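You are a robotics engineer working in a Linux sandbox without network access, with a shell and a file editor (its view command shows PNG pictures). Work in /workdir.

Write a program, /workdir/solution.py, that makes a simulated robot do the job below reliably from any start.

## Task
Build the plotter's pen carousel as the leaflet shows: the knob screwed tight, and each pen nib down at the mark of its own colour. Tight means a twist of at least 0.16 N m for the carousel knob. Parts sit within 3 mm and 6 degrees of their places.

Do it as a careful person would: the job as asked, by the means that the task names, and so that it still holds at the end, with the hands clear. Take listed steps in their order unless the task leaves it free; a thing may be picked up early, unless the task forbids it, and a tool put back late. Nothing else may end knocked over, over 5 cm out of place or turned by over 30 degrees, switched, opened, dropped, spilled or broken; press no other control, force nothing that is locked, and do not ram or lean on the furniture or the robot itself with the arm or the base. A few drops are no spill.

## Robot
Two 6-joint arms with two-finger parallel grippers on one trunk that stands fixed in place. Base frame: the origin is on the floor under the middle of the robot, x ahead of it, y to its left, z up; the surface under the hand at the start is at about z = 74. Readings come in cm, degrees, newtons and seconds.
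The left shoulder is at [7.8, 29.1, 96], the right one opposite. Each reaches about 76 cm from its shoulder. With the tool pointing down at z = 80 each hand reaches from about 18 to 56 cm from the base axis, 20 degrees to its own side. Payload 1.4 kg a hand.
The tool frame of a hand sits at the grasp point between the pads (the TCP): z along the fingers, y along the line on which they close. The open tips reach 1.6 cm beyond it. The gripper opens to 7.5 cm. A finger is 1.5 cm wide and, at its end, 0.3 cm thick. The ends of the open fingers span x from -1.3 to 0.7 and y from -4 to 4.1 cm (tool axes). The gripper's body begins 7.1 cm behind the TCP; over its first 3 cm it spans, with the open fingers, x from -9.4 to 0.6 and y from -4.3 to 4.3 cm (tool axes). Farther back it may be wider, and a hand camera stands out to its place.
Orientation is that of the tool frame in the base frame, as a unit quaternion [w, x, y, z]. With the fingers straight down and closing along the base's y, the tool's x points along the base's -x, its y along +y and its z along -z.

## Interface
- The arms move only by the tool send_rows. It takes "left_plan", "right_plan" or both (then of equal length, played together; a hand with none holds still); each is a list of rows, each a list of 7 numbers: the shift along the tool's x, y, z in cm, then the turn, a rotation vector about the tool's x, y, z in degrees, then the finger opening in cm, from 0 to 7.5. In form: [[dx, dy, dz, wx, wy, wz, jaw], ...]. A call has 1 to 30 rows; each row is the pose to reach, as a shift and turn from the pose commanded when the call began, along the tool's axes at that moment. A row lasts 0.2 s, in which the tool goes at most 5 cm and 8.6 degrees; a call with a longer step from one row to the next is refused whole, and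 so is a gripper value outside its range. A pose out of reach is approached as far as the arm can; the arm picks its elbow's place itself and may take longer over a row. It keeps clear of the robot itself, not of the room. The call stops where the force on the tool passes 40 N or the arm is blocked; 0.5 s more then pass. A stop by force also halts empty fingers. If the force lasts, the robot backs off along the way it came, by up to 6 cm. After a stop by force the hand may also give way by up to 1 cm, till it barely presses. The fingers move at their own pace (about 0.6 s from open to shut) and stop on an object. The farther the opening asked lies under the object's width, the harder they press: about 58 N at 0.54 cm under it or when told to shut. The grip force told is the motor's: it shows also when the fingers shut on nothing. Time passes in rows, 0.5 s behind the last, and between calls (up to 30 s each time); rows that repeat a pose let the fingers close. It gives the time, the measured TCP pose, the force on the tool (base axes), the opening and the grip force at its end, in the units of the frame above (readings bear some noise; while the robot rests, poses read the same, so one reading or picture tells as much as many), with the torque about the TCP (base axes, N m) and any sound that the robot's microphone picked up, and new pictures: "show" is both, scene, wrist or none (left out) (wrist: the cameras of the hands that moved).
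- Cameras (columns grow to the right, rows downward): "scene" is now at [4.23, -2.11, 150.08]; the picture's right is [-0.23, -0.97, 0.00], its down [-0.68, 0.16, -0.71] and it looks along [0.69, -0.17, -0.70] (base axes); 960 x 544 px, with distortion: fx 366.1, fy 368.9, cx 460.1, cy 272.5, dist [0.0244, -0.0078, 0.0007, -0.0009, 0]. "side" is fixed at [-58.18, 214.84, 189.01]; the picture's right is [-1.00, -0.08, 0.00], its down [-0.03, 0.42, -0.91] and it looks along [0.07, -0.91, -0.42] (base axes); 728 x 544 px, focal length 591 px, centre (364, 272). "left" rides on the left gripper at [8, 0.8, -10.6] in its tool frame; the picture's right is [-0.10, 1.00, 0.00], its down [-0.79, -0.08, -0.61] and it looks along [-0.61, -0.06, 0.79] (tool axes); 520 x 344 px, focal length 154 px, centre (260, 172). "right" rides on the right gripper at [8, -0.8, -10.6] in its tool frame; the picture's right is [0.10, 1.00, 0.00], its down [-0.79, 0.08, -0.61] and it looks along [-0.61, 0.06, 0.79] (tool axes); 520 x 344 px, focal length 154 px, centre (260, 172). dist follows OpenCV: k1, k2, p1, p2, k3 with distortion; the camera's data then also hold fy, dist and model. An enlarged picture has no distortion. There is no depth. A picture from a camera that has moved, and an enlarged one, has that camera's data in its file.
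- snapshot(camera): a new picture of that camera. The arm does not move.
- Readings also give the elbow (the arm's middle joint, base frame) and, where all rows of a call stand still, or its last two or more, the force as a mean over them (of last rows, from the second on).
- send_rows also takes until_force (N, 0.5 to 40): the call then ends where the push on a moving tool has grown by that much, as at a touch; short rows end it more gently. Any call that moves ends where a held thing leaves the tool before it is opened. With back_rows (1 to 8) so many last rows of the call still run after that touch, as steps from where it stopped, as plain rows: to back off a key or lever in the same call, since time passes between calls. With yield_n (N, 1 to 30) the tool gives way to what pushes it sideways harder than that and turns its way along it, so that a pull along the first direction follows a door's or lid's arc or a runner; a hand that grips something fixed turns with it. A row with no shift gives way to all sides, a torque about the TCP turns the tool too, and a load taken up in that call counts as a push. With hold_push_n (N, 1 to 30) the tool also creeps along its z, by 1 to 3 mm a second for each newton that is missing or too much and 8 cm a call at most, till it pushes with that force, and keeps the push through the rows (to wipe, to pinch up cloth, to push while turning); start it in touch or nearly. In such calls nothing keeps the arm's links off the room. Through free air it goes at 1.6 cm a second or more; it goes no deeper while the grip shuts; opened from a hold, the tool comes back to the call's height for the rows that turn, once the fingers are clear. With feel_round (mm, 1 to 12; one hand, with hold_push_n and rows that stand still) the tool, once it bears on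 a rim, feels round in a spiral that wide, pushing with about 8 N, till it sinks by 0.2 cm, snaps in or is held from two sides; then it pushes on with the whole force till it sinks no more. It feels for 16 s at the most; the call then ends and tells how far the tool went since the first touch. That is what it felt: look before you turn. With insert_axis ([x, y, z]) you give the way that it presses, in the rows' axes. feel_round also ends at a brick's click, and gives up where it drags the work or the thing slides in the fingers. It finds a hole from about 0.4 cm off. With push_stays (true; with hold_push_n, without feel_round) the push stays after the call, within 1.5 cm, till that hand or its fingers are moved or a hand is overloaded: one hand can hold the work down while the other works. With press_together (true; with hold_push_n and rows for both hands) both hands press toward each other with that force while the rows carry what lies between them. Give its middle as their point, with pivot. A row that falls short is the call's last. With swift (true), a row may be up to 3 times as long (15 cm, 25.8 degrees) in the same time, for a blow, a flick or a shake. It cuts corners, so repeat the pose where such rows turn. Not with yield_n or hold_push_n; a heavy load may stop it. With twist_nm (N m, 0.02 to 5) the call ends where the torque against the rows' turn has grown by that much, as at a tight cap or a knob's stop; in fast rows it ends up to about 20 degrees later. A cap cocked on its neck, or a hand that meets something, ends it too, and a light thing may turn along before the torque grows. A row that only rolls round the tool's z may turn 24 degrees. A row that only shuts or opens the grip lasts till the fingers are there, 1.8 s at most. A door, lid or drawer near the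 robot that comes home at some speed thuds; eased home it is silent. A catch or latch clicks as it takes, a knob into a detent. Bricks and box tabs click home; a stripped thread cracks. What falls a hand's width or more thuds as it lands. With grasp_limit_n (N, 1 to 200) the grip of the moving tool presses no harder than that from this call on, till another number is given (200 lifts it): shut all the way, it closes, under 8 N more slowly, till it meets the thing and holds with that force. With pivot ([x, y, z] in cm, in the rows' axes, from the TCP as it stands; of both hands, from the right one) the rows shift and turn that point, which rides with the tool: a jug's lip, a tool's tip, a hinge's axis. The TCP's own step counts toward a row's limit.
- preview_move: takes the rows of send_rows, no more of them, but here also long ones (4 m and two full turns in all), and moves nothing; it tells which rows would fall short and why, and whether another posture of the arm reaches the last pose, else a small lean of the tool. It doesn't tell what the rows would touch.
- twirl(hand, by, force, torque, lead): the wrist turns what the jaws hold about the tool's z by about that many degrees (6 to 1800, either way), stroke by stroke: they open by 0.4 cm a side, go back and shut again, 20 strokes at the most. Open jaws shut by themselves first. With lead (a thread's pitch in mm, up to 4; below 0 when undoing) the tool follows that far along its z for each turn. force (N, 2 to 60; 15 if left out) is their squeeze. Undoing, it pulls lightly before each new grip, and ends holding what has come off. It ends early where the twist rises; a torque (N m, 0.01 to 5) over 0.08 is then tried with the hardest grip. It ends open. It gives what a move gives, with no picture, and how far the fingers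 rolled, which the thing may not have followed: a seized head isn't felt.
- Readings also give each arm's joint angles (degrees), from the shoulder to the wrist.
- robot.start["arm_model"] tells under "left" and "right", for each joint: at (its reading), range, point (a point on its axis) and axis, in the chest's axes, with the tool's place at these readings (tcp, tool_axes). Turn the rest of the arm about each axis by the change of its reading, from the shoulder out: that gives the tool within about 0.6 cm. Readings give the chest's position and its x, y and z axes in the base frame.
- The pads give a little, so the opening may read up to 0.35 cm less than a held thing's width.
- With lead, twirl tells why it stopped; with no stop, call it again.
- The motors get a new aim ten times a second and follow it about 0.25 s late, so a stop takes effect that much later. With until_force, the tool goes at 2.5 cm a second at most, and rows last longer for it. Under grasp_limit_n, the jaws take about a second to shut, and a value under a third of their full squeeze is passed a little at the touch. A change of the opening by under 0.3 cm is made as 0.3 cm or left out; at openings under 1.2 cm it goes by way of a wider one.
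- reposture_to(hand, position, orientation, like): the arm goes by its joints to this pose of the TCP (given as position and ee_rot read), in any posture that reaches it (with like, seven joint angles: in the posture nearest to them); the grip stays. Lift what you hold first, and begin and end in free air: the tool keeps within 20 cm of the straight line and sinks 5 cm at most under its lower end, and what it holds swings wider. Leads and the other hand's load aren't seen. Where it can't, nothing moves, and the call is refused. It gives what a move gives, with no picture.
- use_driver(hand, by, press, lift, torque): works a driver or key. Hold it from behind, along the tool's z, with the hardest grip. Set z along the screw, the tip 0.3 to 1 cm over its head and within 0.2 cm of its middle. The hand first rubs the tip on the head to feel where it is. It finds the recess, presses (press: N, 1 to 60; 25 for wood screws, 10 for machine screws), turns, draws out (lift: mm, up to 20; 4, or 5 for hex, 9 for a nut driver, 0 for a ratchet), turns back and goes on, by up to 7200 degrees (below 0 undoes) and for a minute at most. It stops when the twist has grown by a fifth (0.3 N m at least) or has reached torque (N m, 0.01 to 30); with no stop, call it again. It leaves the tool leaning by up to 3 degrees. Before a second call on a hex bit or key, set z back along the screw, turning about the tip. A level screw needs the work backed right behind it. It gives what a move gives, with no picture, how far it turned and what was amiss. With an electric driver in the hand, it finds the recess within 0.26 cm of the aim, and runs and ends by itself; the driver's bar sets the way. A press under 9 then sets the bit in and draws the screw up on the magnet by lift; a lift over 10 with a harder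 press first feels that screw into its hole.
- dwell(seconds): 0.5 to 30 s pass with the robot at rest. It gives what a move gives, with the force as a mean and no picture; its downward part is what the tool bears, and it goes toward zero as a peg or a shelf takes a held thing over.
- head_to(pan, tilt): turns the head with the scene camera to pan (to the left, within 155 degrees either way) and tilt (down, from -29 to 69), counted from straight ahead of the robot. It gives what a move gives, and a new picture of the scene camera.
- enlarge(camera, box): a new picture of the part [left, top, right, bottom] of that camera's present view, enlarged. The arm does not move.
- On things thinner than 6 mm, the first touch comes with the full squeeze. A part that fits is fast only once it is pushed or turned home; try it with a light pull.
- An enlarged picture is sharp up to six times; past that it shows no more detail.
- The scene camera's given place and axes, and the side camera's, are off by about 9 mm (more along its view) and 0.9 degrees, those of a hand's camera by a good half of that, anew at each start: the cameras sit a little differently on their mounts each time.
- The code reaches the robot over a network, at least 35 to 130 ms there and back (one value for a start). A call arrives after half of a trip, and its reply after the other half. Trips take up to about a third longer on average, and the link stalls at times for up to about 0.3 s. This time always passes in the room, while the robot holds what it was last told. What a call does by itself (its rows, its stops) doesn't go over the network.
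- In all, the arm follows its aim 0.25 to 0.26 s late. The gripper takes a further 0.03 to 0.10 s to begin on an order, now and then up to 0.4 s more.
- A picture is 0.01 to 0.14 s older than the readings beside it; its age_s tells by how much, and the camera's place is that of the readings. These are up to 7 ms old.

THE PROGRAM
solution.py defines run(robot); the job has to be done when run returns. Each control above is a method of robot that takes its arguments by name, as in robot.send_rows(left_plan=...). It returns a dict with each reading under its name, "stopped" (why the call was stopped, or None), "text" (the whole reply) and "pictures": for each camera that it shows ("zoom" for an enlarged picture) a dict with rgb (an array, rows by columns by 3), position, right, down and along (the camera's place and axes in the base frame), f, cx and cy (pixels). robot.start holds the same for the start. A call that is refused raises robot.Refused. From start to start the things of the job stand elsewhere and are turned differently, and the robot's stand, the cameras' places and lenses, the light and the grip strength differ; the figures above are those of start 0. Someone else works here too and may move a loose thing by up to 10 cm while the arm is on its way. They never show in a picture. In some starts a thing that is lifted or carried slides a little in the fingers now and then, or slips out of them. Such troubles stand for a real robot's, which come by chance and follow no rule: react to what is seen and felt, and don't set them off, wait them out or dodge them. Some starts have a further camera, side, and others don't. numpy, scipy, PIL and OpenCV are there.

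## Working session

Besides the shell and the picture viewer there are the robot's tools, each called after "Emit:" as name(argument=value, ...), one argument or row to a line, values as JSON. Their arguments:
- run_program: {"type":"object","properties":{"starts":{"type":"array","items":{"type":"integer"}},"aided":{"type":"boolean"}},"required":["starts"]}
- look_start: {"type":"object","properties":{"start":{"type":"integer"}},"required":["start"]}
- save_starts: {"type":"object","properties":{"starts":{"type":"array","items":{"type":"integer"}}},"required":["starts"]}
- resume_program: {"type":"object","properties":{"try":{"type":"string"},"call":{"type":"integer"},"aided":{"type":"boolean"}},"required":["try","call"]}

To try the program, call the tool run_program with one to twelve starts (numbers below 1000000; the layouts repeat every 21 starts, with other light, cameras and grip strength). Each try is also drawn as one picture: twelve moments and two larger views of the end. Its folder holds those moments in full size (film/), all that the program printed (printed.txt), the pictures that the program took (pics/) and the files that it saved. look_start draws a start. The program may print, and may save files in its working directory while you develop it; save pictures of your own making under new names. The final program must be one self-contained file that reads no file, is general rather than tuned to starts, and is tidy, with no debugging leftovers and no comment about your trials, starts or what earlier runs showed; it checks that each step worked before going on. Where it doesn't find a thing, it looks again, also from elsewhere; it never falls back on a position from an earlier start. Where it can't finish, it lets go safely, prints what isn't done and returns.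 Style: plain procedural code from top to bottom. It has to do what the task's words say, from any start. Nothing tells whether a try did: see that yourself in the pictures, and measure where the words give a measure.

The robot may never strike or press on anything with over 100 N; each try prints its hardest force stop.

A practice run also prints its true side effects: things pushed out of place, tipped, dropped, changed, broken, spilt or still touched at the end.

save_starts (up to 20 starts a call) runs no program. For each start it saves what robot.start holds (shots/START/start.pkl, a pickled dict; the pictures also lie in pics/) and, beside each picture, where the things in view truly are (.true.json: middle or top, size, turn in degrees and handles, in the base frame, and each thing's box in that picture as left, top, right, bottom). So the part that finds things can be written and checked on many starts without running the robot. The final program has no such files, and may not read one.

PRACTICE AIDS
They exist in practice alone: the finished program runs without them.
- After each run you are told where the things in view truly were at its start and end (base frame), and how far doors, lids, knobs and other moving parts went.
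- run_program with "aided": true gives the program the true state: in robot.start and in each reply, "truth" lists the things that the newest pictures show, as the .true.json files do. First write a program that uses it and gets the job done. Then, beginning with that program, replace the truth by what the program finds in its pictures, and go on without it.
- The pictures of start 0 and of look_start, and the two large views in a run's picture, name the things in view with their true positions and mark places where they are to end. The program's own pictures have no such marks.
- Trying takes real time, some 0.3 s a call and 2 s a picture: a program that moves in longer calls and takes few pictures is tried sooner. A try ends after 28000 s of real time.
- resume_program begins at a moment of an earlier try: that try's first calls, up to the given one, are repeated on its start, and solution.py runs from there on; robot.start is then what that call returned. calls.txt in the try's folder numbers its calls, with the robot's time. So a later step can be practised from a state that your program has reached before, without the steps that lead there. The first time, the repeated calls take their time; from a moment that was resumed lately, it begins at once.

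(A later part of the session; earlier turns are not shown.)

```bash
cd /workdir && ls && wc -l src/*.py && cat build.sh && cat src/a_geometry.py
```

```text
armerr.py
ba.py
build.sh
camcorr.pkl
caps.pkl
caps.py
devlib.py
dr.py
ed.py
eng.py
feas.py
fitbase.py
fitparts.py
kin.py
lay.pkl
lg
lib.py
mm.py
old
ov.py
pics
plan2.py
plan3.py
plantest.py
reach.py
runs
shots
sim.py
solution.py
src
st.py
start0
t_cand.py
t_fing.py
t_head.py
t_like.py
tab.py
  274 src/a_geometry.py
  293 src/b_vision.py
  491 src/c_robot.py
  476 src/d_job.py
   79 src/dev.py
   14 src/x1.py
   29 src/x2.py
   19 src/x3.py
   18 src/x4.py
   34 src/x5.py
    1 src/x6.py
 1728 total
#!/bin/bash
cd /workdir; cat src/a_geometry.py src/b_vision.py src/c_robot.py src/d_job.py "$@" > solution.py && python3 -c "import ast;exec(open('solution.py').read())"
"""Builds the pen carousel: base, spacer tube, guide disc, knob, eight pens.

Every part is located by fitting its known outline to the edges in a picture.
The head camera finds the parts; the hand cameras guide each grasp and each
insertion, because the arms' own readings are too coarse for that.
Lengths are in cm, angles in degrees, poses are 4 x 4 matrices.
"""
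from contextlib import suppress
from itertools import product

import cv2
import numpy as np
from numpy.linalg import inv, norm
from scipy.spatial.transform import Rotation

TABLE = 74.0
AREA = np.array([(24, -72, 76), (75, -72, 76), (75, 38, 76), (24, 38, 76)], float)   # where parts are sought
UP = np.array([0.0, 0.0, 1.0])
HANDS = ("left", "right")
SIDE = {"left": 1, "right": -1}
KNOB_TORQUE = .24   # N m; tight is 0.16
TOUCH = 20          # N; ends a move among the parts
TRIES = 8           # for each step

# The marks on the base, anticlockwise from above, and the leaflet's pen order.
MARKS = ("black", "red", "orange", "yellow", "green", "blue", "purple", "pink")
PENS = ("red", "black", "yellow", "orange", "blue", "green", "pink", "purple")
STEPS = ("base", "tube", "disc", "knob") + PENS
TINT = {"red": (1, .26, .26), "orange": (1, .52, .17), "yellow": (1, .84, .24),
        "green": (.49, 1, .55), "blue": (.3, .54, 1), "purple": (.73, .49, 1),
        "pink": (1, .63, .76)}


# ---------------------------------------------------------------- geometry

def turn(vector):
    return Rotation.from_rotvec(np.asarray(vector, float), degrees=True).as_matrix()


def turn_vector(rotation):
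    return Rotation.from_matrix(rotation).as_rotvec(degrees=True)


def spin(angle):
    return turn([0, 0, angle])


def swing(source, target):
    """The smallest rotation that takes one unit vector to another."""
    axis = np.cross(source, target)
    return turn(axis / (norm(axis) + 1e-12) * between(source, target))


def between(a, b):
    return np.degrees(np.arctan2(norm(np.cross(a, b)), np.dot(a, b)))


def bearing(vector):
    return np.degrees(np.arctan2(vector[1], vector[0]))


def polar(radius, angle):
    return radius * np.array([np.cos(np.radians(angle)), np.sin(np.radians(angle))])


def pose(rotation=np.eye(3), position=(0, 0, 0)):
    result = np.eye(4)
    result[:3, :3], result[:3, 3] = rotation, position
    return result


def shift(vector):
    return pose(position=vector)


def rise(height):
    return shift([0, 0, height])


def about(rotation, point):
    return pose(rotation, point - rotation @ point)


def apply(transform, points):
    return np.asarray(points, float) @ transform[:3, :3].T + transform[:3, 3]


def blend(start, end, share):
    vector = turn_vector(start[:3, :3].T @ end[:3, :3])
    return pose(start[:3, :3] @ turn(share * vector),
                start[:3, 3] + share * (end[:3, 3] - start[:3, 3]))


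def gap(start, end):
    """Distance and angle between two poses."""
    return norm(end[:3, 3] - start[:3, 3]), norm(turn_vector(start[:3, :3].T @ end[:3, :3]))


# ------------------------------------------------------------------ shapes
# A shape has edges (points with their directions), round walls and bevelled rims
# that show only in outline, and upright prisms (solids less holes) that hide things.

def ring(radius, z, at=(0, 0), start=0, end=360):
    count = max(5, int((end - start) / 360 * (8 + 14 * radius)))
    angle = np.radians(start + (end - start) * (np.arange(count) + .5) / count)
    cos, sin, zero = np.cos(angle), np.sin(angle), np.zeros(count)
    return np.stack([at[0] + radius * cos, at[1] + radius * sin, z + zero, -sin, cos, zero], 1)


def line(start, end, density=3):
    way = np.subtract(end, start)
    count = max(3, int(norm(way) * density))
    points = start + way * (np.arange(count)[:, None] + .5) / count
    return np.hstack([points, np.tile(way / norm(way), (count, 1))])


def square(half, z, density=3):
    corners = [(half, half, z), (-half, half, z), (-half, -half, z), (half, -half, z)]
    return np.vstack([line(corners[i - 1], corners[i], density) for i in range(4)])


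def flutes(z):
    corners = [(*polar(1.577 if i % 2 else 1.68, 15 * i), z) for i in range(24)]
    return np.vstack([line(corners[i - 1], corners[i]) for i in range(24)])


def rod(radius, low, high, at=(0, 0)):
    return (*at, radius, 0, low, high)


def block(half_x, half_y, low, high, at=(0, 0)):
    return (*at, half_x, half_y, low, high)


def shape(solids, holes=(), edges=(), walls=(), bevels=(), grip=0.0, width=0.0):
    solids = np.array(solids, float)
    hull = []
    for x, y, half_x, half_y, low, high in solids:
        if half_y:
            rim = [(a * half_x, b * half_y) for a in (-1, 1) for b in (-1, 1)]
        else:
            rim = [polar(half_x, angle) for angle in range(0, 360, 30)]
        hull += [(x + a, y + b, z) for a, b in rim for z in (low, high)]
    return {"solids": solids, "holes": np.array(holes, float).reshape(-1, 6),
            "edges": np.vstack([np.zeros((0, 6)), *edges]), "walls": walls, "bevels": bevels,
            "hull": np.array(hull), "middle": np.array([0, 0, solids[:, 5].max() / 2]),
            "grip": grip, "width": width}


def mark_angle(colour):
    return -67.5 + 45 * MARKS.index(colour)


def base_edges():
    edges = [square(1, 1.4), square(1, 5.56), ring(.305, 7.28)]
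    edges += [line((x, y, 1.4), (x, y, 5.56)) for x in (-1, 1) for y in (-1, 1)]
    for colour, cup in zip(MARKS, CUPS):
        ends = mark_angle(colour) - 14.4, mark_angle(colour) + 14.4
        edges += [ring(.943, 2.48, cup), ring(.646, 2.48, cup), ring(.943, 1.4, cup)]
        edges += [ring(radius, z, (0, 0), *ends)
                  for radius, z in ((5.5, 1.4), (6.67, 1.4), (6.8, 1.265), (6.8, .155))]
        edges += [line((*polar(5.5, end), 1.4), (*polar(6.67, end), 1.4)) for end in ends]
    return edges


def finger_edges():
    """The outline of the two open fingertips, in the tool's frame."""
    inner = np.array([(.55, 3.75, 1.55), (-.55, 3.75, 1.55), (-1.49, 3.75, .56), (-2.55, 3.75, -.9)])
    pairs = [*zip(inner, inner[1:]), (np.array([.55, 4.02, 1.55]), np.array([.57, 4.34, -.4]))]
    return [line(a * (1, side, 1), b * (1, side, 1), 7) for a, b in pairs for side in (-1, 1)]


CUPS = [polar(4.4, mark_angle(colour)) for colour in MARKS]
CAP = [(0, 0, z) for z in np.linspace(4.7, 6, 6)]   # points within a pen's coloured cap
SHAPES = {
    "base": shape(
        [rod(6.8, 0, 1.4), block(1, 1, 1.4, 5.7), rod(.385, 5.7, 7.25)]
        + [rod(.943, 1.4, 2.48, cup) for cup in CUPS],
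        edges=base_edges(),
        walls=[(cup, .943, 1.4, .943, 2.48) for cup in CUPS] + [((0, 0), .385, 6.1, .385, 7.1)],
        grip=4.4, width=2.0),
    "tube": shape(
        [rod(1.8, .08, 2.72), rod(1.7, 0, 2.8)], [rod(1.5, 0, 2.8)],
        [ring(radius, z) for radius, depth in ((1.8, .08), (1.72, 0), (1.55, 0), (1.474, .08))
         for z in (depth, 2.8 - depth)],
        [((0, 0), 1.8, .1, 1.8, 2.7)], grip=1.9, width=3.6),
    "disc": shape(
        [rod(5.5, 0, .6), rod(1.8, .6, 1.8)],
        [block(1.025, 1.025, 0, 1.8)] + [rod(.66, 0, .6, cup) for cup in CUPS],
        [ring(5.5, .6), ring(5.5, 0), ring(1.8, 1.8), ring(1.8, .6), square(1.025, 1.8, 6)]
        + [ring(.66, z, cup) for cup in CUPS for z in (0, .6)],
        [((0, 0), 1.8, .6, 1.8, 1.8)], grip=1.65, width=3.6),
    "knob": shape(
        [rod(1.035, .09, 1.1), rod(.94, 0, .1), rod(1.58, 1.15, 2.32), rod(1.5, 1.07, 2.4)],
        [rod(.43, 0, 2.4), rod(.49, -.1, .1), rod(.49, 2.3, 2.5)],
        [ring(1.5, 2.4), ring(.514, 2.4), ring(.433, 2.31), ring(1.54, 1.07), ring(1.035, .99),
         ring(.945, 0), ring(.514, 0), ring(.433, .08)],
        [((0, 0), 1.65, 1.2, 1.65, 2.25), ((0, 0), 1.035, .1, 1.035, .95)],
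        [(flutes(2.31), 1), (flutes(1.17), -1), (ring(1.035, .08), -1)], grip=1.9, width=3.1),
    "pen": shape(
        [rod(.2, 0, .8), rod(.582, .8, 4.23), rod(.61, 4.23, 6.55), rod(.83, 3.33, 3.64)], (),
        [ring(.54, 6.6), ring(.61, 4.23), ring(.83, 3.64), ring(.83, 3.33), ring(.582, .8)],
        [((0, 0), .61, 4.3, .61, 6.45), ((0, 0), .582, 3.7, .582, 4.1), ((0, 0), .582, .9, .582, 3.2)],
        [(ring(.61, 6.55), 1)], grip=5.6, width=1.2),
    "fingers": shape([rod(.1, 0, .1)], edges=finger_edges()),
    "rack": shape([block(2, 9.3, .8, 5.2), block(9.5, 10, 0, .8, (6.5, 0))]),
}


def shape_of(name):
    return SHAPES["pen" if name in PENS else name.split()[-1]]


def flanks(wall, eye):
    """The two lines along which a round wall turns away from the eye."""
    at, radius_low, low, radius_high, high = wall
    toward = eye[:2] - at
    radius = radius_low + (radius_high - radius_low) * (eye[2] - low) / (high - low)
    spread = np.degrees(np.arccos(np.clip(radius / (norm(toward) + 1e-9), -1, 1)))
    return [line((*(at + polar(radius_low, angle)), low), (*(at + polar(radius_high, angle)), high), 5)
            for angle in (bearing(toward) - spread, bearing(toward) + spread)]


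def in_outline(bevel, eye):
    """The points of a rim at which either its wall or its bevel, but not both, faces the eye."""
    rim, upward = bevel
    toward = eye - rim[:, :3]
    facing = (toward[:, :2] * rim[:, :2]).sum(1) / norm(rim[:, :2], axis=1)
    return rim[(facing > 0) != (facing + upward * toward[:, 2] > 0)]


def passage(prisms, points, eye, grow):
    """Where the lines from the points (0) to the eye (1) enter and leave each prism."""
    way = (eye - points + 1e-9)[:, None]
    start = points[:, None, :2] - prisms[:, :2]
    half = prisms[:, 2:4] + grow
    levels = (prisms[:, 4:] + (-grow, grow) - points[:, None, 2:]) / way[..., 2:]
    a, b = (way[..., :2] ** 2).sum(2), (start * way[..., :2]).sum(2)
    root = np.sqrt(np.maximum(b * b - a * ((start ** 2).sum(2) - half[:, 0] ** 2), 0))
    faces = np.stack([(-half - start) / way[..., :2], (half - start) / way[..., :2]])
    is_round = prisms[:, 3] == 0
    enter = np.where(is_round, (-b - root) / a, faces.min(0).max(2))
    leave = np.where(is_round, (-b + root) / a, faces.max(0).min(2))
    return np.maximum(enter, levels.min(2)).clip(0), np.minimum(leave, levels.max(2)).clip(None, 1)


def hidden_by(name, place, points, eye, grow):
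    """Which of the points the named thing hides from the eye."""
    local = inv(place)
    points, eye, form = apply(local, points), apply(local, eye), shape_of(name)
    enter, leave = passage(form["solids"], points, eye, grow)
    hole_enter, hole_leave = passage(form["holes"], points, eye, .03)
    through = (hole_enter[:, None] <= enter[..., None]) & (hole_leave[:, None] >= leave[..., None])
    return ((leave > enter) & ~through.any(2)).any(1)


def distance_to(name, place, points, grow=0.0):
    """Distance from each point to the named thing, grown sideways."""
    solids = shape_of(name)["solids"]
    local = apply(inv(place), points)[..., None, :]
    across = np.abs(local[..., :2] - solids[:, :2])
    flat = np.where(solids[:, 3] == 0, norm(across, axis=-1) - solids[:, 2],
                    norm((across - solids[:, 2:4]).clip(0), axis=-1))
    above = np.maximum(solids[:, 4] - local[..., 2], local[..., 2] - solids[:, 5]).clip(0)
    return np.hypot((flat - grow).clip(0), above).min(-1)


def middle(name, place):
    return apply(place, shape_of(name)["middle"])


def hull(name, place):
    return apply(place, shape_of(name)["hull"])
```

```bash
cd /workdir && cat src/b_vision.py
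```

```text
# ------------------------------------------------------- fitting to pictures
# A scene maps the names of things to their poses.

def prepare(shot, view):
    """A picture with its camera's pose, ready for fitting."""
    rgb = shot["rgb"].astype(np.float32)
    return {"rgb": cv2.GaussianBlur(rgb, (0, 0), .7), "grey": table_grey(rgb), "view": view, "f": shot["f"],
            "centre": np.array([shot["cx"], shot["cy"]]), "size": np.array(rgb.shape[1::-1]),
            "free": np.ones(rgb.shape[:2], np.uint8), "maps": {}}


def project(picture, points):
    local = apply(inv(picture["view"]), points)
    return picture["centre"] + picture["f"] * local[..., :2] / local[..., 2:].clip(.5)


def sample(image, pixels):
    pixels = np.atleast_2d(pixels - .5).astype(np.float32)
    grid = pixels.reshape(len(pixels), -1, 2)
    values = cv2.remap(image, grid[..., 0], grid[..., 1], cv2.INTER_LINEAR,
                       borderMode=cv2.BORDER_REPLICATE)
    return values.reshape(pixels.shape[:-1] + image.shape[2:])


def paint_out(mask, pixels, value, margin=0):
    outline = cv2.convexHull(pixels.clip(-5000, 5000).astype(np.int32))
    cv2.fillConvexPoly(mask, outline, value)
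    if margin:
        cv2.polylines(mask, [outline], True, value, 2 * margin)


def grain(picture, scale):
    """The edges' directions, as cosine and sine of the double angle, at a reduced scale."""
    if scale not in picture["maps"]:
        image = cv2.resize(picture["rgb"], None, fx=1 / scale, fy=1 / scale,
                           interpolation=cv2.INTER_AREA)
        image = cv2.GaussianBlur(image, (0, 0), 1.2)
        dx, dy = (cv2.Sobel(image, cv2.CV_32F, *order) / 8 for order in ((1, 0), (0, 1)))
        xx, yy, xy = (dx * dx).sum(2), (dy * dy).sum(2), (dx * dy).sum(2)
        picture["maps"][scale] = np.dstack([xx - yy, 2 * xy]) / (xx + yy + 12)[..., None]
    return picture["maps"][scale]


def doubled(normals):
    return np.stack([normals[:, 0] ** 2 - normals[:, 1] ** 2, 2 * normals[:, 0] * normals[:, 1]], 1)


def visible_edges(picture, scene, names):
    """Points on the edges that show of the first named thing and the disc, with pixels and normals."""
    eye, edges = picture["view"][:3, 3], []
    names = [name for name in names if name in (names[0], "disc")]
    for name in names:
        form, place = shape_of(name), scene[name]
        local_eye = apply(inv(place), eye)
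        local = np.vstack([form["edges"], *(in_outline(bevel, local_eye) for bevel in form["bevels"]),
                           *(flank for wall in form["walls"] for flank in flanks(wall, local_eye))])
        edges.append(np.hstack([apply(place, local[:, :3]), local[:, 3:] @ place[:3, :3].T]))
    edges = np.vstack(edges)
    pixels = project(picture, edges[:, :3])
    edges = edges[((pixels > 3) & (pixels < picture["size"] - 3)).all(1)]
    for name, place in scene.items():
        edges = edges[~hidden_by(name, place, edges[:, :3], eye, -.03 if name in names else .03)]
    pixels = project(picture, edges[:, :3])
    shown = picture["free"][pixels[:, 1].astype(int), pixels[:, 0].astype(int)] > 0
    edges, pixels = edges[shown], pixels[shown]
    along = project(picture, edges[:, :3] + .01 * edges[:, 3:]) - pixels
    along /= norm(along, axis=1, keepdims=True) + 1e-12
    return edges[:, :3], pixels, np.stack([-along[:, 1], along[:, 0]], 1)


def nearest_edges(picture, pixels, normals, spread):
    """How far along each normal the likeliest edge lies, and how clear it is."""
    steps = np.arange(-3 * spread - 1, 3 * spread + 1.01, .5)
    lines = pixels[:, None] + normals[:, None] * steps[:, None]
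    along = (normals[:, ::-1] * (-1, 1))[:, None]
    profile = sum(sample(picture["rgb"], lines + side * along) for side in (-1.5, 0, 1.5)) / 3
    slope, steps = norm(profile[:, 2:] - profile[:, :-2], axis=2), steps[2:-2]
    before, here, after = slope[:, :-2], slope[:, 1:-1], slope[:, 2:]
    merit = (here >= after) * (here > before) * here / (here + 12) * np.exp(-.5 * (steps / spread) ** 2)
    best = np.arange(len(pixels)), merit.argmax(1)
    before, here, after = before[best], here[best], after[best]
    vertex = .5 * (before - after) / np.minimum(before - 2 * here + after, -1e-6)
    offsets = steps[best[1]] + .5 * vertex.clip(-.5, .5)
    direction = sample(grain(picture, 1), pixels + normals * offsets[:, None])
    parallel = (direction * doubled(normals)).sum(1) / (norm(direction, axis=1) + 1e-6)
    return offsets, (merit[best] > 0) * here ** 2 / (here ** 2 + 40) * parallel.clip(0)


def moved(scene, names, change):
    return {name: change @ place if name in names else place for name, place in scene.items()}


def refine(picture, scene, names, spread, slack):
    """The move of the named things that lays their edges on the picture's, and its score.

    Slack is how far they may plausibly have turned and shifted."""
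    pivot, change = middle(names[0], scene[names[0]]), np.eye(4)
    axes, prior = picture["view"][:3, :3], np.repeat(slack, 3) ** -2.0
    for spread in np.geomspace(spread, 1, 6).tolist() + [1]:
        points, pixels, normals = visible_edges(picture, moved(scene, names, change), names)
        if len(points) < 15:
            return change, 0.0
        offsets, clarity = nearest_edges(picture, pixels, normals, spread)
        local, centre = apply(inv(picture["view"]), points), apply(change, pivot)
        inward = -(normals * local[:, :2]).sum(1) / local[:, 2]
        pull = np.column_stack([normals, inward]) * picture["f"] / local[:, 2:] @ axes.T
        effect = np.hstack([np.radians(np.cross(points - centre, pull)), pull])
        so_far, step = np.hstack([turn_vector(change[:3, :3]), centre - pivot]), np.zeros(6)
        for _ in range(5):
            misses = offsets - effect @ step
            weights = clarity / (1 + (misses / (.7 * spread)) ** 2) ** 2 / spread ** 2
            step = np.linalg.solve(effect.T @ (effect * weights[:, None]) + np.diag(prior),
                                   effect.T @ (weights * offsets) - prior * so_far)
        change = shift(step[3:]) @ about(turn(step[:3]), centre) @ change
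    matched = normals.T @ (normals * (clarity * np.exp(-.5 * misses ** 2))[:, None])
    return change, np.sqrt(abs(np.linalg.det(matched)) / np.linalg.det(normals.T @ normals + 5 * np.eye(2)))


def slide(picture, scene, names, reach, scale):
    """The shift across the view, up to reach, at which the outline matches best, and its score."""
    points, pixels, normals = visible_edges(picture, scene, names)
    if len(points) < 15:
        return np.eye(4), 0.0
    per_cm = picture["f"] / apply(inv(picture["view"]), points)[:, 2].mean() / scale
    span = int(reach * per_cm) + 1
    field = np.pad(grain(picture, scale), ((span, span + 1), (span, span + 1), (0, 0)))
    total = np.zeros((2 * span + 1, 2 * span + 1), np.float32)
    for (u, v), (a, b) in zip((pixels / scale).astype(int), doubled(normals).astype(np.float32)):
        window = field[v:v + 2 * span + 1, u:u + 2 * span + 1]
        total += a * window[..., 0] + b * window[..., 1]
    if names[0] in PENS:
        field = np.pad(colour_map(picture, names[0], scale), (span, span + 1))
        caps = project(picture, apply(scene[names[0]], CAP)).clip(0, picture["size"] - 1)
        total *= .4 + .6 * np.mean([field[v:v + 2 * span + 1, u:u + 2 * span + 1]
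                                    for u, v in (caps / scale).astype(int)], 0)
    across = (np.array(cv2.minMaxLoc(total)[3]) - span) / per_cm
    return shift(picture["view"][:3, :2] @ across), total.max() / (len(points) + 30)


def locate(picture, scene, names, guesses, reach, slack):
    """Tries each guessed move of the named things; gives the best fit and its score."""
    extent = np.ptp(project(picture, hull(names[0], scene[names[0]])), axis=0).max()
    scale = int(np.clip(round(extent / 110), 1, 4))
    rough = []
    for guess in guesses:
        across, score = slide(picture, moved(scene, names, guess), names, reach, scale)
        rough.append((score, across @ guess))
    fits = []
    for _, start in sorted(rough, key=lambda entry: -entry[0])[:3 + len(rough) // 30]:
        change, score = refine(picture, moved(scene, names, start), names, 2.5 * scale, slack)
        fits.append((change @ start, score))
    return max(fits, key=lambda fit: fit[1])


def polish(picture, scene, names, change, score):
    """Nudges a fit off edges that lie close beside the right ones, as long as that improves it."""
    for _ in range(3):
        point = middle(names[0], change @ scene[names[0]])
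        way, (right, down) = point - picture["view"][:3, 3], picture["view"][:3, :2].T
        nudges = [shift(sign * step) for step in (.09 * right, .09 * down, .035 * way) for sign in (-1, 1)]
        nudges += [about(turn(angle * axis), point) for axis in (right, down) for angle in (-4, 4)]
        fits = [(nudge @ change, *refine(picture, moved(scene, names, nudge @ change), names, 1.5, (4, .6)))
                for nudge in nudges]
        start, step, better = max(fits, key=lambda fit: fit[2])
        if better < score + .015:
            break
        change, score = step @ start, better
    return change, score


def likeness(rgb, grey, colour):
    """How much pixels look like a colour, from 0 to 1, given the table's grey."""
    rgb = rgb / grey
    brightest, dimmest = rgb.max(-1) + 1e-3, rgb.min(-1)
    if colour == "black":
        return ((.7 - brightest) / .25).clip(0, 1) * (brightest - dimmest < .1)
    miss = ((rgb / brightest[..., None] - TINT[colour]) ** 2).sum(-1)
    return np.exp(-miss / .035) * (brightest / .35).clip(0, 1)


def table_grey(rgb):
    rgb = rgb[::4, ::4].reshape(-1, 3)
    plain = rgb[(rgb.min(1) > .8 * rgb.max(1)) & (rgb.min(1) > 75)]
    return np.median(plain, 0) if len(plain) > 50 else np.full(3, 140.0)


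def colour_map(picture, colour, scale):
    if (colour, scale) not in picture["maps"]:
        image = np.sqrt(likeness(picture["rgb"], picture["grey"], colour))
        picture["maps"][colour, scale] = cv2.resize(image, None, fx=1 / scale, fy=1 / scale,
                                                    interpolation=cv2.INTER_AREA)
    return picture["maps"][colour, scale]


def colour_match(picture, points, colour):
    colours = sample(picture["rgb"], project(picture, points))
    return likeness(colours, picture["grey"], colour).mean()


def marks_match(picture, place):
    """How well the base's coloured marks agree with a pose of it."""
    return np.mean([colour_match(picture, apply(place, [(*polar(6.1, mark_angle(colour) + off), 1.4)
                                                        for off in (-7, 0, 7)]), colour)
                    for colour in MARKS])


def cap_shows(picture, place, colour):
    """Whether a pen's cap has that colour rather than another."""
    matches = {other: colour_match(picture, apply(place, CAP), other) for other in PENS}
    return matches[colour] >= max(.12, *matches.values())


def attitudes(name):
    """The ways in which a part may be standing, leaning or lying."""
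    tilts = {"base": (), "disc": ((8, 6), (22, 10)), "tube": ((20, 8), (55, 12), (90, 20)),
             "knob": ((20, 6), (65, 16), (90, 16), (160, 6), (180, 1))}.get(name, ((25, 10), (60, 20), (92, 30)))
    leans = [np.eye(3)] + [turn([*polar(tilt, 360 * i / count), 0]) for tilt, count in tilts for i in range(count)]
    spins = np.arange(0, 45, 7.5) if name in ("base", "disc") else [0]
    return [lean @ spin(angle) for lean in leans for angle in spins]


def best_spin(picture, place):
    """The number of eighths of a turn that brings the base's marks into line."""
    return max(range(8), key=lambda i: marks_match(picture, place @ pose(spin(45 * i))))


def rested(picture, name, place, floor):
    """Slides a pose along the line of sight until the part rests on a floor."""
    way = middle(name, place) - picture["view"][:3, 3]
    return shift(way * (floor - hull(name, place)[:, 2].min()) / way[2]) @ place


def recognise(picture, scene, names, point, rotations):
    """The pose of a part, with what sits on it, whose look-alike shows near a point, and its score."""
    name = names[0]
    anchor = np.array(CAP[2] if name in PENS else shape_of(name)["middle"])
    places = [rested(picture, name, pose(rotation, point - rotation @ anchor), TABLE + floor)
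              for rotation in rotations for floor in ((1.5, 5) if name in PENS else (.5,))]
    scene = moved(scene, names, places[0] @ inv(scene[name]))
    change, score = locate(picture, scene, names, [place @ inv(places[0]) for place in places],
                           4 if name == "base" else 2.5, (10, 2))
    if .25 < score < .55:
        change, score = polish(picture, scene, names, change, score)
    place = change @ places[0]
    if name == "base":
        place = place @ pose(spin(45 * best_spin(picture, place)))
        score *= marks_match(picture, place) > .3
    elif name == "disc":
        place = max((place, place @ pose(spin(45))),
                    key=lambda p: refine(picture, {**scene, name: p}, names, 1, (1, .1))[1])
    elif name == "tube" and place[:3, 2] @ (.3, 0, 1) < 0:
        place = place @ about(turn([180, 0, 0]), SHAPES["tube"]["middle"])
    elif name in PENS:
        score *= cap_shows(picture, place, name)
    return refine(picture, moved(scene, names, place @ inv(places[0])), names, 2, (10, 1.5))[0] @ place, score


def blobs(image, size):
    """How much each pixel is the middle of a bright spot of that size."""
    dy, dx = np.gradient(cv2.GaussianBlur(image.astype(np.float32), (0, 0), size))
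    (yy, xy), xx = np.gradient(dy), np.gradient(dx, axis=1)
    return -(xx + yy) / 2 - np.hypot((xx - yy) / 2, xy)


def candidates(picture, scene, name, last):
    """The points of the table that look most like a part, best first; its last place is favoured."""
    per_cm, (low, high) = 6, AREA[[0, 2]]
    points = np.mgrid[low[0]:high[0]:1 / per_cm, low[1]:high[1]:1 / per_cm, low[2]:low[2] + 1][..., 0].T
    pixels = project(picture, points)
    rgb, grey = sample(picture["rgb"], pixels), picture["grey"]
    size = per_cm * {"base": 4.5, "disc": 3.5, "tube": 1, "knob": 1.1}.get(name, .7)
    light = np.log(rgb / grey + .1)
    if name == "base":
        heat = np.prod([cv2.GaussianBlur(likeness(rgb, grey, colour), (0, 0), size)
                        for colour in ("red", "yellow", "green", "blue")], 0)
    elif name in TINT:
        heat = blobs(likeness(rgb, grey, name), size)
    else:
        heat = blobs(light.max(2) + light.min(2) if name == "knob" else -light.max(2), size)
    weight = picture["free"].astype(np.float32)
    for other, place in scene.items():
        if "rack" not in other:
            paint_out(weight, project(picture, hull(other, place)), .1, 4)
    heat = heat * sample(weight, pixels) * ((pixels > 0) & (pixels < picture["size"])).all(2)
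    if last is not None:
        heat *= .2 + np.exp(-(norm(points[..., :2] - last[:2, 3], axis=2) / 16) ** 2)
    for _ in range(20 if name == "tube" else 10):
        _, peak, _, cell = cv2.minMaxLoc(heat)
        if peak <= 0:
            return
        yield points[cell[::-1]]
        cv2.circle(heat, cell, int(2.5 * per_cm + size), 0, -1)
```

```bash
cd /workdir && cat src/c_robot.py
```

```text
# --------------------------------------------------------------- the robot

state = {}      # the robot, its lenses, the head's view and its last overview
readings = {}   # the robot's newest readings
arms = {}       # for each hand: its calibration, its jaw and what it holds
scene = {}      # where each thing is
seated = []     # the base and the parts that sit on it
by_head = set()  # the things that only the head's camera has placed so far
doubts = []     # where the present part was thought to be, in vain
failed = []     # the tool's poses at which gripping it has not worked

SHOULDER = {hand: np.array([6, 30 * SIDE[hand], 96]) for hand in HANDS}
WRIST = (-4.4, 0, -16.63)       # in the tool's frame
PAD = np.array([0, 0, .9])      # the point between the fingertips that takes a part
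FINGER = [(.55, 1.55, .3), (-.55, 1.55, .3), (-1.5, .6, .4), (.6, -.4, .6), (-2.6, -.9, .6),
          (.6, -3.4, 1.9), (-5.6, -3.5, .6), (.6, -6, 2.8), (-9.4, -5.4, 1), (-9.4, -7, 2.8)]


def call(control, **arguments):
    reply = getattr(state["robot"], control)(**arguments)
    readings.update(reply)
    follow_hands()
    return reply


def follow_hands():
    for hand, arm in arms.items():
        if arm["held"]:
            scene[arm["held"]] = tool_pose(hand) @ arm["hold"]


def read_pose(hand):
    w, x, y, z = readings[hand + "_ee_rot"]
    return pose(Rotation.from_quat([x, y, z, w]).as_matrix(), readings[hand + "_position"])


def corrected(hand, reading):
    """Where the tool is at a reading, given the error that its camera has shown."""
    return rise(-arms[hand]["sag"]) @ reading @ pose(arms[hand]["twist"])


def tool_pose(hand):
    return corrected(hand, read_pose(hand))


def as_read(hand, goal):
    return rise(arms[hand]["sag"]) @ goal @ pose(arms[hand]["twist"].T)


def correct_tool(hand, change):
    true, read = change @ tool_pose(hand), read_pose(hand)
    arms[hand].update(sag=read[2, 3] - true[2, 3], twist=read[:3, :3].T @ true[:3, :3])
    follow_hands()


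def correct_head(error):
    """Shifts the head's views sideways, with all that they alone have placed."""
    change = shift(error * (1, 1, 0))
    state["head error"] = change @ state["head error"]
    state["overview"]["view"] = change @ state["overview"]["view"]
    scene.update(moved(scene, by_head, change))


def pointing(heading, pitch):
    """A tool that points down, its fingertips pitched toward the heading."""
    return spin(heading) @ turn([0, 180 - pitch, 0])


def from_shoulder(hand, point):
    return (point - SHOULDER[hand])[:2]


def outward(hand, point):
    return bearing(from_shoulder(hand, point))


def aside(hand, goal):
    """How far the tool is turned away from the arm's own direction."""
    return (bearing(goal[:3, 1]) - 90 - outward(hand, goal[:3, 3]) + 180) % 360 - 180


def joints(hand, goal):
    """The arm's joint angles at a pose, from the shoulder out; the elbow's is 0 beyond its reach."""
    goal = as_read(hand, goal)
    wrist = apply(goal, WRIST) - SHOULDER[hand]
    local = spin(-bearing(wrist)) @ goal[:3, :3]
    pitch = np.degrees(np.arctan2(local[0, 2], local[2, 2])) % 360
    local = turn([0, -pitch, 0]) @ local
    sway = np.degrees(np.arctan2(-local[1, 2], local[2, 2]))
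    roll = bearing((turn([-sway, 0, 0]) @ local)[:, 0])
    span = np.array([wrist[2], norm(wrist[:2]) - 2]) - polar(7.4, pitch)
    bend = np.degrees(np.arccos(np.clip((span @ span - 26.4 ** 2 - 25.22 ** 2) / (2 * 26.4 * 25.22), -1, 1)))
    shoulder = bearing(span) - bearing((26.4, 0) + polar(25.22, bend))
    return np.array([bearing(wrist), shoulder, bend, pitch - shoulder - bend - 13.76, sway, roll])


def tool_at(hand, angles):
    """The pose that goes with the arm's joint angles."""
    yaw, shoulder, bend, flex, sway, roll = angles
    pitch = shoulder + bend + flex + 13.76
    up, out = polar(26.4, shoulder) + polar(25.22, shoulder + bend) + polar(7.4, pitch)
    rotation = spin(yaw) @ turn([0, pitch, 0]) @ turn([sway, 0, 0]) @ spin(roll)
    return corrected(hand, pose(rotation, SHOULDER[hand] + (*polar(out + 2, yaw), up) - rotation @ WRIST))


def reachable(hand, goal, least_bend=18):
    """Whether the arm can take a pose, clear of the trunk and with some travel to spare."""
    wrist = apply(as_read(hand, goal), WRIST)
    if min(norm(from_shoulder(hand, goal[:3, 3])) - 24, norm(from_shoulder(hand, wrist)) - 19.5,
           norm(wrist[:2]) - 23) < 0:
        return False
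    _, shoulder, bend, flex, sway, roll = joints(hand, goal)
    return least_bend < bend < 155 and shoulder > -80 and abs(flex) < 83 and abs(sway) < 72 and abs(roll) < 112


def within_reach(hand, goal, limit=15):
    """A pose on the way, drawn toward the shoulder or away from it as far as the arm needs."""
    away = np.array([*polar(1, outward(hand, goal[:3, 3])), 0])
    options = (shift(away * step) @ goal for step in sorted(np.arange(-limit, limit + .1, limit / 20), key=abs))
    return next((option for option in options if reachable(hand, option, 28)), goal)


def lifted(hand, place, height):
    """A pose raised about straight up, or else by the shoulder alone."""
    if height < .1:
        return place
    goal = within_reach(hand, rise(height) @ place, .6 * height)
    if reachable(hand, goal):
        return goal
    angle = np.degrees(height / norm(from_shoulder(hand, place[:3, 3])))
    return tool_at(hand, joints(hand, place) - (0, angle, 0, 0, 0, 0))


def finger_points(jaw, sides=(-1, 1)):
    return np.array([(x, side * (jaw / 2 + out), z)
                     for side in sides for x, z, thick in FINGER for out in (0, thick)])


def camera_points(hand):
    """The corners of the hand's camera and points on its stalk, in the tool's frame."""
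    cube = [(a, b, c - 1.25) for a in (-1.25, 0, 1.25) for b in (-1.25, 1.25) for c in (-1.25, 1.25)]
    cube = apply(arms[hand]["mount"], cube)
    return np.vstack([cube, np.linspace((-1.4, 0, -12), cube.mean(0), 7)])


def clearance(points, ignore, grow=0.0):
    """The least distance of the points from the things on the table and the tote to their left."""
    room = np.full(points.shape[:-1], 99.0)
    for name, place in scene.items():
        if name not in ignore:
            room = np.minimum(room, distance_to(name, place, points, grow))
    if "left rack" in scene:
        beside = scene["left rack"][1, 3] + 15 - points[..., 1]
        room = np.minimum(room, np.maximum(beside, points[..., 2] - TABLE - 7))
    return room.min(-1)


def room_for(hand, goal, jaw, ignore):
    """The room round the fingers and the camera with the tool at a pose."""
    fingers, camera = apply(goal, finger_points(jaw)), apply(goal, camera_points(hand))
    racks = [name for name in scene if "rack" in name]
    return min(clearance(fingers, ignore + racks) + .5, clearance(fingers + UP * 2, ignore) + .5,
               clearance(camera, ignore), camera[:, 2].min() - TABLE)


def straight(hand, start, end, shares):
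    return [blend(start, end, share) for share in shares]


def by_joints(hand, start, end, shares):
    first, last = joints(hand, start), joints(hand, end)
    return [tool_at(hand, first + share * (last - first)) for share in shares]


def paced(hand, goal, stride, route):
    """Poses, one for each row, that start and end gently and hurry neither the tool nor a joint."""
    start, shares = tool_pose(hand), np.linspace(0, 1, 25)
    way = route(hand, start, goal, shares)
    turned = abs(np.diff([joints(hand, place) for place in way], axis=0)) / (6, 3, 3, 6, 6, 6)
    gone = np.array([gap(*piece) for piece in zip(way, way[1:])]) / (stride, 5.2)
    effort = np.cumsum([0, *np.hstack([turned, gone]).max(1)])
    eased = (1 - np.cos(np.linspace(0, np.pi, int(effort[-1]) + 2)[1:])) / 2
    return route(hand, start, goal, np.interp(eased * effort[-1], effort, shares)) + [goal]


def glide(hand, goal, jaw=None, stride=2.5, route=straight, **options):
    """Moves the tool to a pose; tells what stopped it."""
    arm, path, origin = arms[hand], paced(hand, goal, stride, route), read_pose(hand)
    arm["jaw"] = arm["jaw"] if jaw is None else jaw
    for first in range(0, len(path), 30):
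        steps = [inv(origin) @ as_read(hand, place) for place in path[first:first + 30]]
        rows = [[*step[:3, 3].tolist(), *turn_vector(step[:3, :3]).tolist(), float(arm["jaw"])]
                for step in steps]
        reply = call("send_rows", **{hand + "_plan": rows}, **options)
        origin = origin @ steps[-1]
        if reply["stopped"] or gap(read_pose(hand), origin)[0] > 3.5:
            return reply["stopped"] or "it fell short"
    return None


def move(hand, goal, **options):
    stopped = glide(hand, goal, **options)
    if stopped:
        raise RuntimeError(f"the {hand} hand did not get there: {stopped}")


def settle(hand, goal, **options):
    """Moves the tool to a pose and takes up what the soft joints leave over."""
    for _ in range(3):
        move(hand, goal, **options)
        distance, angle = gap(tool_pose(hand), goal)
        if distance < .15 and angle < .7:
            return


def fly(hand, goal, jaw=None):
    """Moves the tool to a pose by the lowest way that clears all the things."""
    start, arm = tool_pose(hand), arms[hand]
    body = [finger_points(7.5), finger_points(readings[hand + "_opening"]), camera_points(hand)]
    room, floor = (3, TABLE + 1.5) if arm["held"] else (3.5, TABLE + 8)
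    if arm["held"]:
        body.append(hull(arm["held"], arm["hold"]))
    for level in min(start[2, 3], goal[2, 3]) + np.arange(0, 22, 1.0):
        ends = [lifted(hand, end, level - end[2, 3]) for end in (start, goal)]
        swept = np.vstack([apply(place, np.vstack(body)) for place in by_joints(hand, *ends, np.linspace(0, 1, 40))])
        if clearance(swept, [arm["held"]], 1.2) > room and swept[:, 2].min() > floor:
            break
    if ends[0] is not start:
        move(hand, ends[0])
    move(hand, ends[1], jaw=jaw, stride=2 if arm["held"] else 3, route=by_joints)
    if ends[1] is not goal:
        move(hand, goal)


def set_jaw(hand, jaw, **options):
    arms[hand]["jaw"] = jaw
    call("send_rows", **{hand + "_plan": [[0, 0, 0, 0, 0, 0, float(jaw)]] * 3}, **options)


def park(hand):
    goal = pose(pointing(55 * SIDE[hand], 10), (22, 54 * SIDE[hand], 100))
    if gap(tool_pose(hand), goal)[0] > 5:
        fly(hand, goal)


def travel(hand, goal, jaw=None):
    """Takes the other hand out of the way, and this one to a pose."""
    park("left" if hand == "right" else "right")
    fly(hand, goal, jaw)


# ----------------------------------------------------------------- looking

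def title(name):
    return name + " pen" if name in PENS else name


def camera_view(shot):
    axes = np.stack([shot["right"], shot["down"], shot["along"]], 1)
    return pose(Rotation.from_matrix(axes).as_matrix(), shot["position"])


def photograph(camera, points, margin):
    """An enlarged picture that holds the points, with a margin round them."""
    view = state["head error"] @ state["head"] if camera == "scene" else tool_pose(camera) @ arms[camera]["mount"]
    lens = dict(state["lenses"][camera], view=view)
    pixels, size = project(lens, points).clip(0, lens["size"]), lens["size"]
    spare = margin * lens["f"] / norm(points - view[:3, 3], axis=1).min()
    half = size * np.clip(((np.ptp(pixels, axis=0) / 2 + spare) / size).max(), 1 / 12, .5)
    centre = ((pixels.min(0) + pixels.max(0)) / 2).clip(half, size - half)
    box = np.hstack([centre - half, centre + half]).round().astype(int).tolist()
    picture = prepare(call("enlarge", camera=camera, box=box)["pictures"]["zoom"], view)
    if camera != "scene":
        for side in (-1, 1):
            finger = apply(tool_pose(camera), finger_points(readings[camera + "_opening"], [side]))
            paint_out(picture["free"], project(picture, finger), 0, 3)
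    return picture


def depth_guesses(picture, point, depths):
    way = point - picture["view"][:3, 3]
    return [shift(way / norm(way) * depth) for depth in depths]


def look_at(hand, names, reach, turns=((0, 0, 0),)):
    """The move of the named things to where a hand's camera sees them, and its score."""
    name, place = names[0], scene[names[0]]
    picture, point = photograph(hand, hull(name, place), reach + .3), middle(name, place)
    steps = int(min(reach, 2.5) / .8)
    spins = [turn(place[:3, 2] * angle) for angle in ((0, 10, -10) if name == "knob" else (0,))]
    guesses = [deeper @ about(turn(vector) @ spun, point) for vector in turns for spun in spins
               for deeper in depth_guesses(picture, point, .8 * np.arange(-steps, steps + 1))]
    change, score = locate(picture, scene, names, guesses, reach, (4, reach))
    if .2 < score < .62:
        change, score = polish(picture, scene, names, change, score)
    if name in PENS:
        score *= cap_shows(picture, change @ place, name)
    elif name == "base" and reach > 2:
        score *= best_spin(picture, change @ place) == 0
    return change, score


def calibrate_camera(hand):
    """Finds from the fingertips how the hand's camera sits on its mount."""
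    for x, y, heading in ((31, 18, -55), (31, 26, -80), (33, 30, 0)):
        travel(hand, pose(pointing(heading * SIDE[hand], 0), (x, y * SIDE[hand], TABLE + 13)), 7.5)
        fingers = {"fingers": tool_pose(hand)}
        picture = photograph(hand, apply(tool_pose(hand), SHAPES["fingers"]["edges"][:, :3]), 1.4)
        picture["free"][:] = 1
        guesses = depth_guesses(picture, tool_pose(hand)[:3, 3], np.arange(-1.75, 1.8, .25))
        change, score = locate(picture, fingers, ["fingers"], guesses, 1.5, (.3, .5))
        if score > .55:
            arms[hand].update(mount=inv(tool_pose(hand)) @ inv(change) @ picture["view"], calibrated=True)
            return
    raise RuntimeError(f"the {hand} camera does not show its fingertips")


def note_sighting(names, change):
    """Moves things to where a hand has seen them. A small miss of the head's tells its error."""
    name = names[0]
    miss = middle(name, change @ scene[name]) - middle(name, scene[name])
    scene.update(moved(scene, names, change))
    if name in by_head:
        by_head.remove(name)
        if norm(miss[:2]) < (4 if name == "base" else 2):
            correct_head(miss)


def sight_base(hand, reach):
    """Looks at the carousel, which stands level on the table, and corrects the hand's pose by it."""
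    change, score = look_at(hand, seated, reach)
    if score < .5:
        wider = look_at(hand, seated, 4, [(0, 0, yaw) for yaw in range(-18, 19, 6)])
        change, score = max((change, score), wider, key=lambda fit: fit[1])
    if score < .4:
        raise RuntimeError("the base is not where it was")
    untwist = swing(change[:3, :3] @ scene["base"][:3, 2], UP)
    if reach > 1 and norm(turn_vector(change[:3, :3])) < 8:
        untwist = swing(scene["base"][:3, 2], UP) @ change[:3, :3].T
    level = about(untwist, tool_pose(hand)[:3, 3])
    level = rise(TABLE - (level @ change @ scene["base"])[2, 3]) @ level
    note_sighting(seated, level @ change)
    correct_tool(hand, level)


def sight_part(hand, name, reach):
    """Updates the place of a part, loose or held, from a hand's camera."""
    change, score = look_at(hand, [name], reach)
    if score < .45:
        leans = [(*polar(tilt, angle), 0) for tilt in (9, 20) for angle in range(0, 360, 60)]
        wider = look_at(hand, [name], reach + 2, [(0, 0, 0)] + leans)
        change, score = max((change, score), wider, key=lambda fit: fit[1])
    if score < .33 or not is_possible(name, change @ scene[name]):
        doubts.append(middle(name, scene[name]))
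        raise RuntimeError(f"the {title(name)} is not where it was")
    note_sighting([name], change)
    if arms[hand]["held"] == name:
        arms[hand]["hold"] = inv(tool_pose(hand)) @ scene[name]


def view_carousel(hand):
    """Takes a hand to where its camera shows the whole carousel, and looks at it."""
    if not arms[hand]["calibrated"]:
        calibrate_camera(hand)
    centre = scene["base"][:3, 3]
    heading, back = outward(hand, centre), max(4, norm(from_shoulder(hand, centre)) - 50)
    goal = pose(pointing(heading, 25), (*(centre[:2] - polar(back, heading)), TABLE + 15))
    travel(hand, within_reach(hand, goal), 7.5)
    sight_base(hand, 3)


def view_with_free_hands():
    """Checks the free hands against the carousel, the nearer one last; gives that one."""
    free = sorted((hand for hand in HANDS if not arms[hand]["held"]),
                  key=lambda hand: -norm(from_shoulder(hand, scene["base"][:3, 3])))
    for hand in free:
        view_carousel(hand)
    return free[-1]


def resting(picture, name, place):
    """A part's pose, set on the table or in a rack where it has been seen about that low."""
    upright = place[2, 2] > .995
    floor = TABLE + (0 if name == "base" else 1.9 if name in PENS and place[2, 2] > .9 else .4)
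    lowered = rested(picture, name, place, floor)
    if name == "base" or gap(place, lowered)[0] < 3:
        place = lowered
    if name == "base" or upright and name != "disc":
        place = about(swing(place[:3, 2], UP), middle(name, place)) @ place
    return place


def close_up(camera, point, pictures):
    """A picture with a point well within it: one of those at hand, or else a new one."""
    for picture in pictures:
        if (abs(project(picture, point) / picture["size"] - .5) < (.36, .22)).all():
            return picture
    pictures.append(photograph(camera, point[None], 9))
    return pictures[-1]


def is_possible(name, place):
    """Whether a pose keeps a part out of the carousel's body, and a pen out of the other pens."""
    if name == "base" or "base" not in scene:
        return True
    beside, above, lean = misfit(name, place)
    core = apply(place, shape_of(name)["middle"] * np.linspace(.2, 1.8, 7)[:, None])
    if name in PENS and any(norm(core[3] - middle(other, scene[other])) < 1.1
                            for other in PENS if other != name and other in scene):
        return False
    if beside < 1.5 and above > -1.2 or name in PENS and lean < 12 and above > -1.2:
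        return True
    return all(distance_to(other, scene[other], core, -.8).min() > 0 for other in seated if other != name)


def search(camera, names):
    """Looks for the named parts all over a camera's view; gives those it did not find."""
    overview, pictures, missing = photograph(camera, AREA, 2), [], list(names)
    if camera == "scene":
        state["overview"] = overview
    for name in names:
        group = list(seated) if name == "base" else [name]
        known = {other: place for other, place in scene.items() if other not in missing + group}
        trial, best = {**known, **{part: scene.get(part, np.eye(4)) for part in group}}, (None, .4)
        rotations = [np.eye(3)] if name in PENS and "left rack" not in scene else attitudes(name)
        for point in candidates(overview, known, name, scene.get(name)):
            picture = close_up(camera, point, pictures)
            place, score = recognise(picture, trial, group, point, rotations)
            if is_possible(name, place):
                place = resting(picture, name, place)
                score *= .75 ** sum(norm(middle(name, place) - doubt) < 2.5 for doubt in doubts)
                best = max(best, (place, score), key=lambda fit: fit[1])
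            if best[1] > .47:
                break
        if best[0] is not None:
            scene.update(moved({part: trial[part] for part in group}, group, best[0] @ inv(trial[name])))
            missing.remove(name)
            (by_head.add if camera == "scene" else by_head.discard)(name)
    return missing


def lookouts(names):
    """Hands and poses for looking down where the parts last were, then all over the table."""
    spots = [(scene[name][:2, 3], off) for name in names if name in scene for off in (-55, 55, 0)]
    for spot, off in spots + [(spot, 0) for spot in product((58, 38), (-48, -18, 12))]:
        point = np.array([*spot, TABLE + 17])
        hand = min(HANDS, key=lambda hand: norm(from_shoulder(hand, point)))
        goal = within_reach(hand, pose(pointing(outward(hand, point) + off, 15), point))
        if reachable(hand, goal) and not arms[hand]["held"]:
            yield hand, goal


def survey(names):
    """Finds the named parts anew: with the head turned this way and that, then with the hands' cameras."""
    for hand in HANDS:
        park(hand)
    for pan, tilt in ((-12, 59), (-35, 55), (12, 55)):
        state["head"] = camera_view(call("head_to", pan=pan, tilt=tilt)["pictures"]["scene"])
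        names = search("scene", names)
        if not names:
            return
    for hand, goal in lookouts(names):
        travel(hand, goal, 7.5)
        names = search(hand, names)
        if not names:
            return
    raise RuntimeError("not found: " + ", ".join(map(title, names)))


def place_racks():
    """Each rack, with its board behind it, lies under its row of four pens."""
    feet = np.array(sorted((scene[name][:3, 3] for name in PENS), key=lambda foot: foot[1]))
    for hand, row in (("right", feet[:4]), ("left", feet[4:])):
        scene[hand + " rack"] = pose(spin(bearing(row[-1] - row[0]) - 90), (*row.mean(0)[:2], TABLE))
        by_head.add(hand + " rack")


def free_spot(wish, radius, ignore):
    """The point nearest to a wish at which the table is bare for a radius around."""
    picture = state["overview"]
    rgb = picture["rgb"] / picture["grey"]
    bare = (rgb.min(2) > .8 * rgb.max(2)) & (rgb.min(2) > .55)
    patch = np.array([(*polar(share * radius, angle), 0) for share in (.3, .7, 1) for angle in range(0, 360, 15)])
    steps = sorted(((x, y) for x in range(-8, 9) for y in range(-14, 15)), key=lambda step: np.hypot(*step))
    for step in steps:
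        spot = np.array([*np.add(wish, step), TABLE])
        if (clearance(spot + patch, ignore) > 1
                and sample(bare.astype(np.float32), project(picture, spot + patch)).mean() > .85):
            return spot
    raise RuntimeError("no free room on the table")
```

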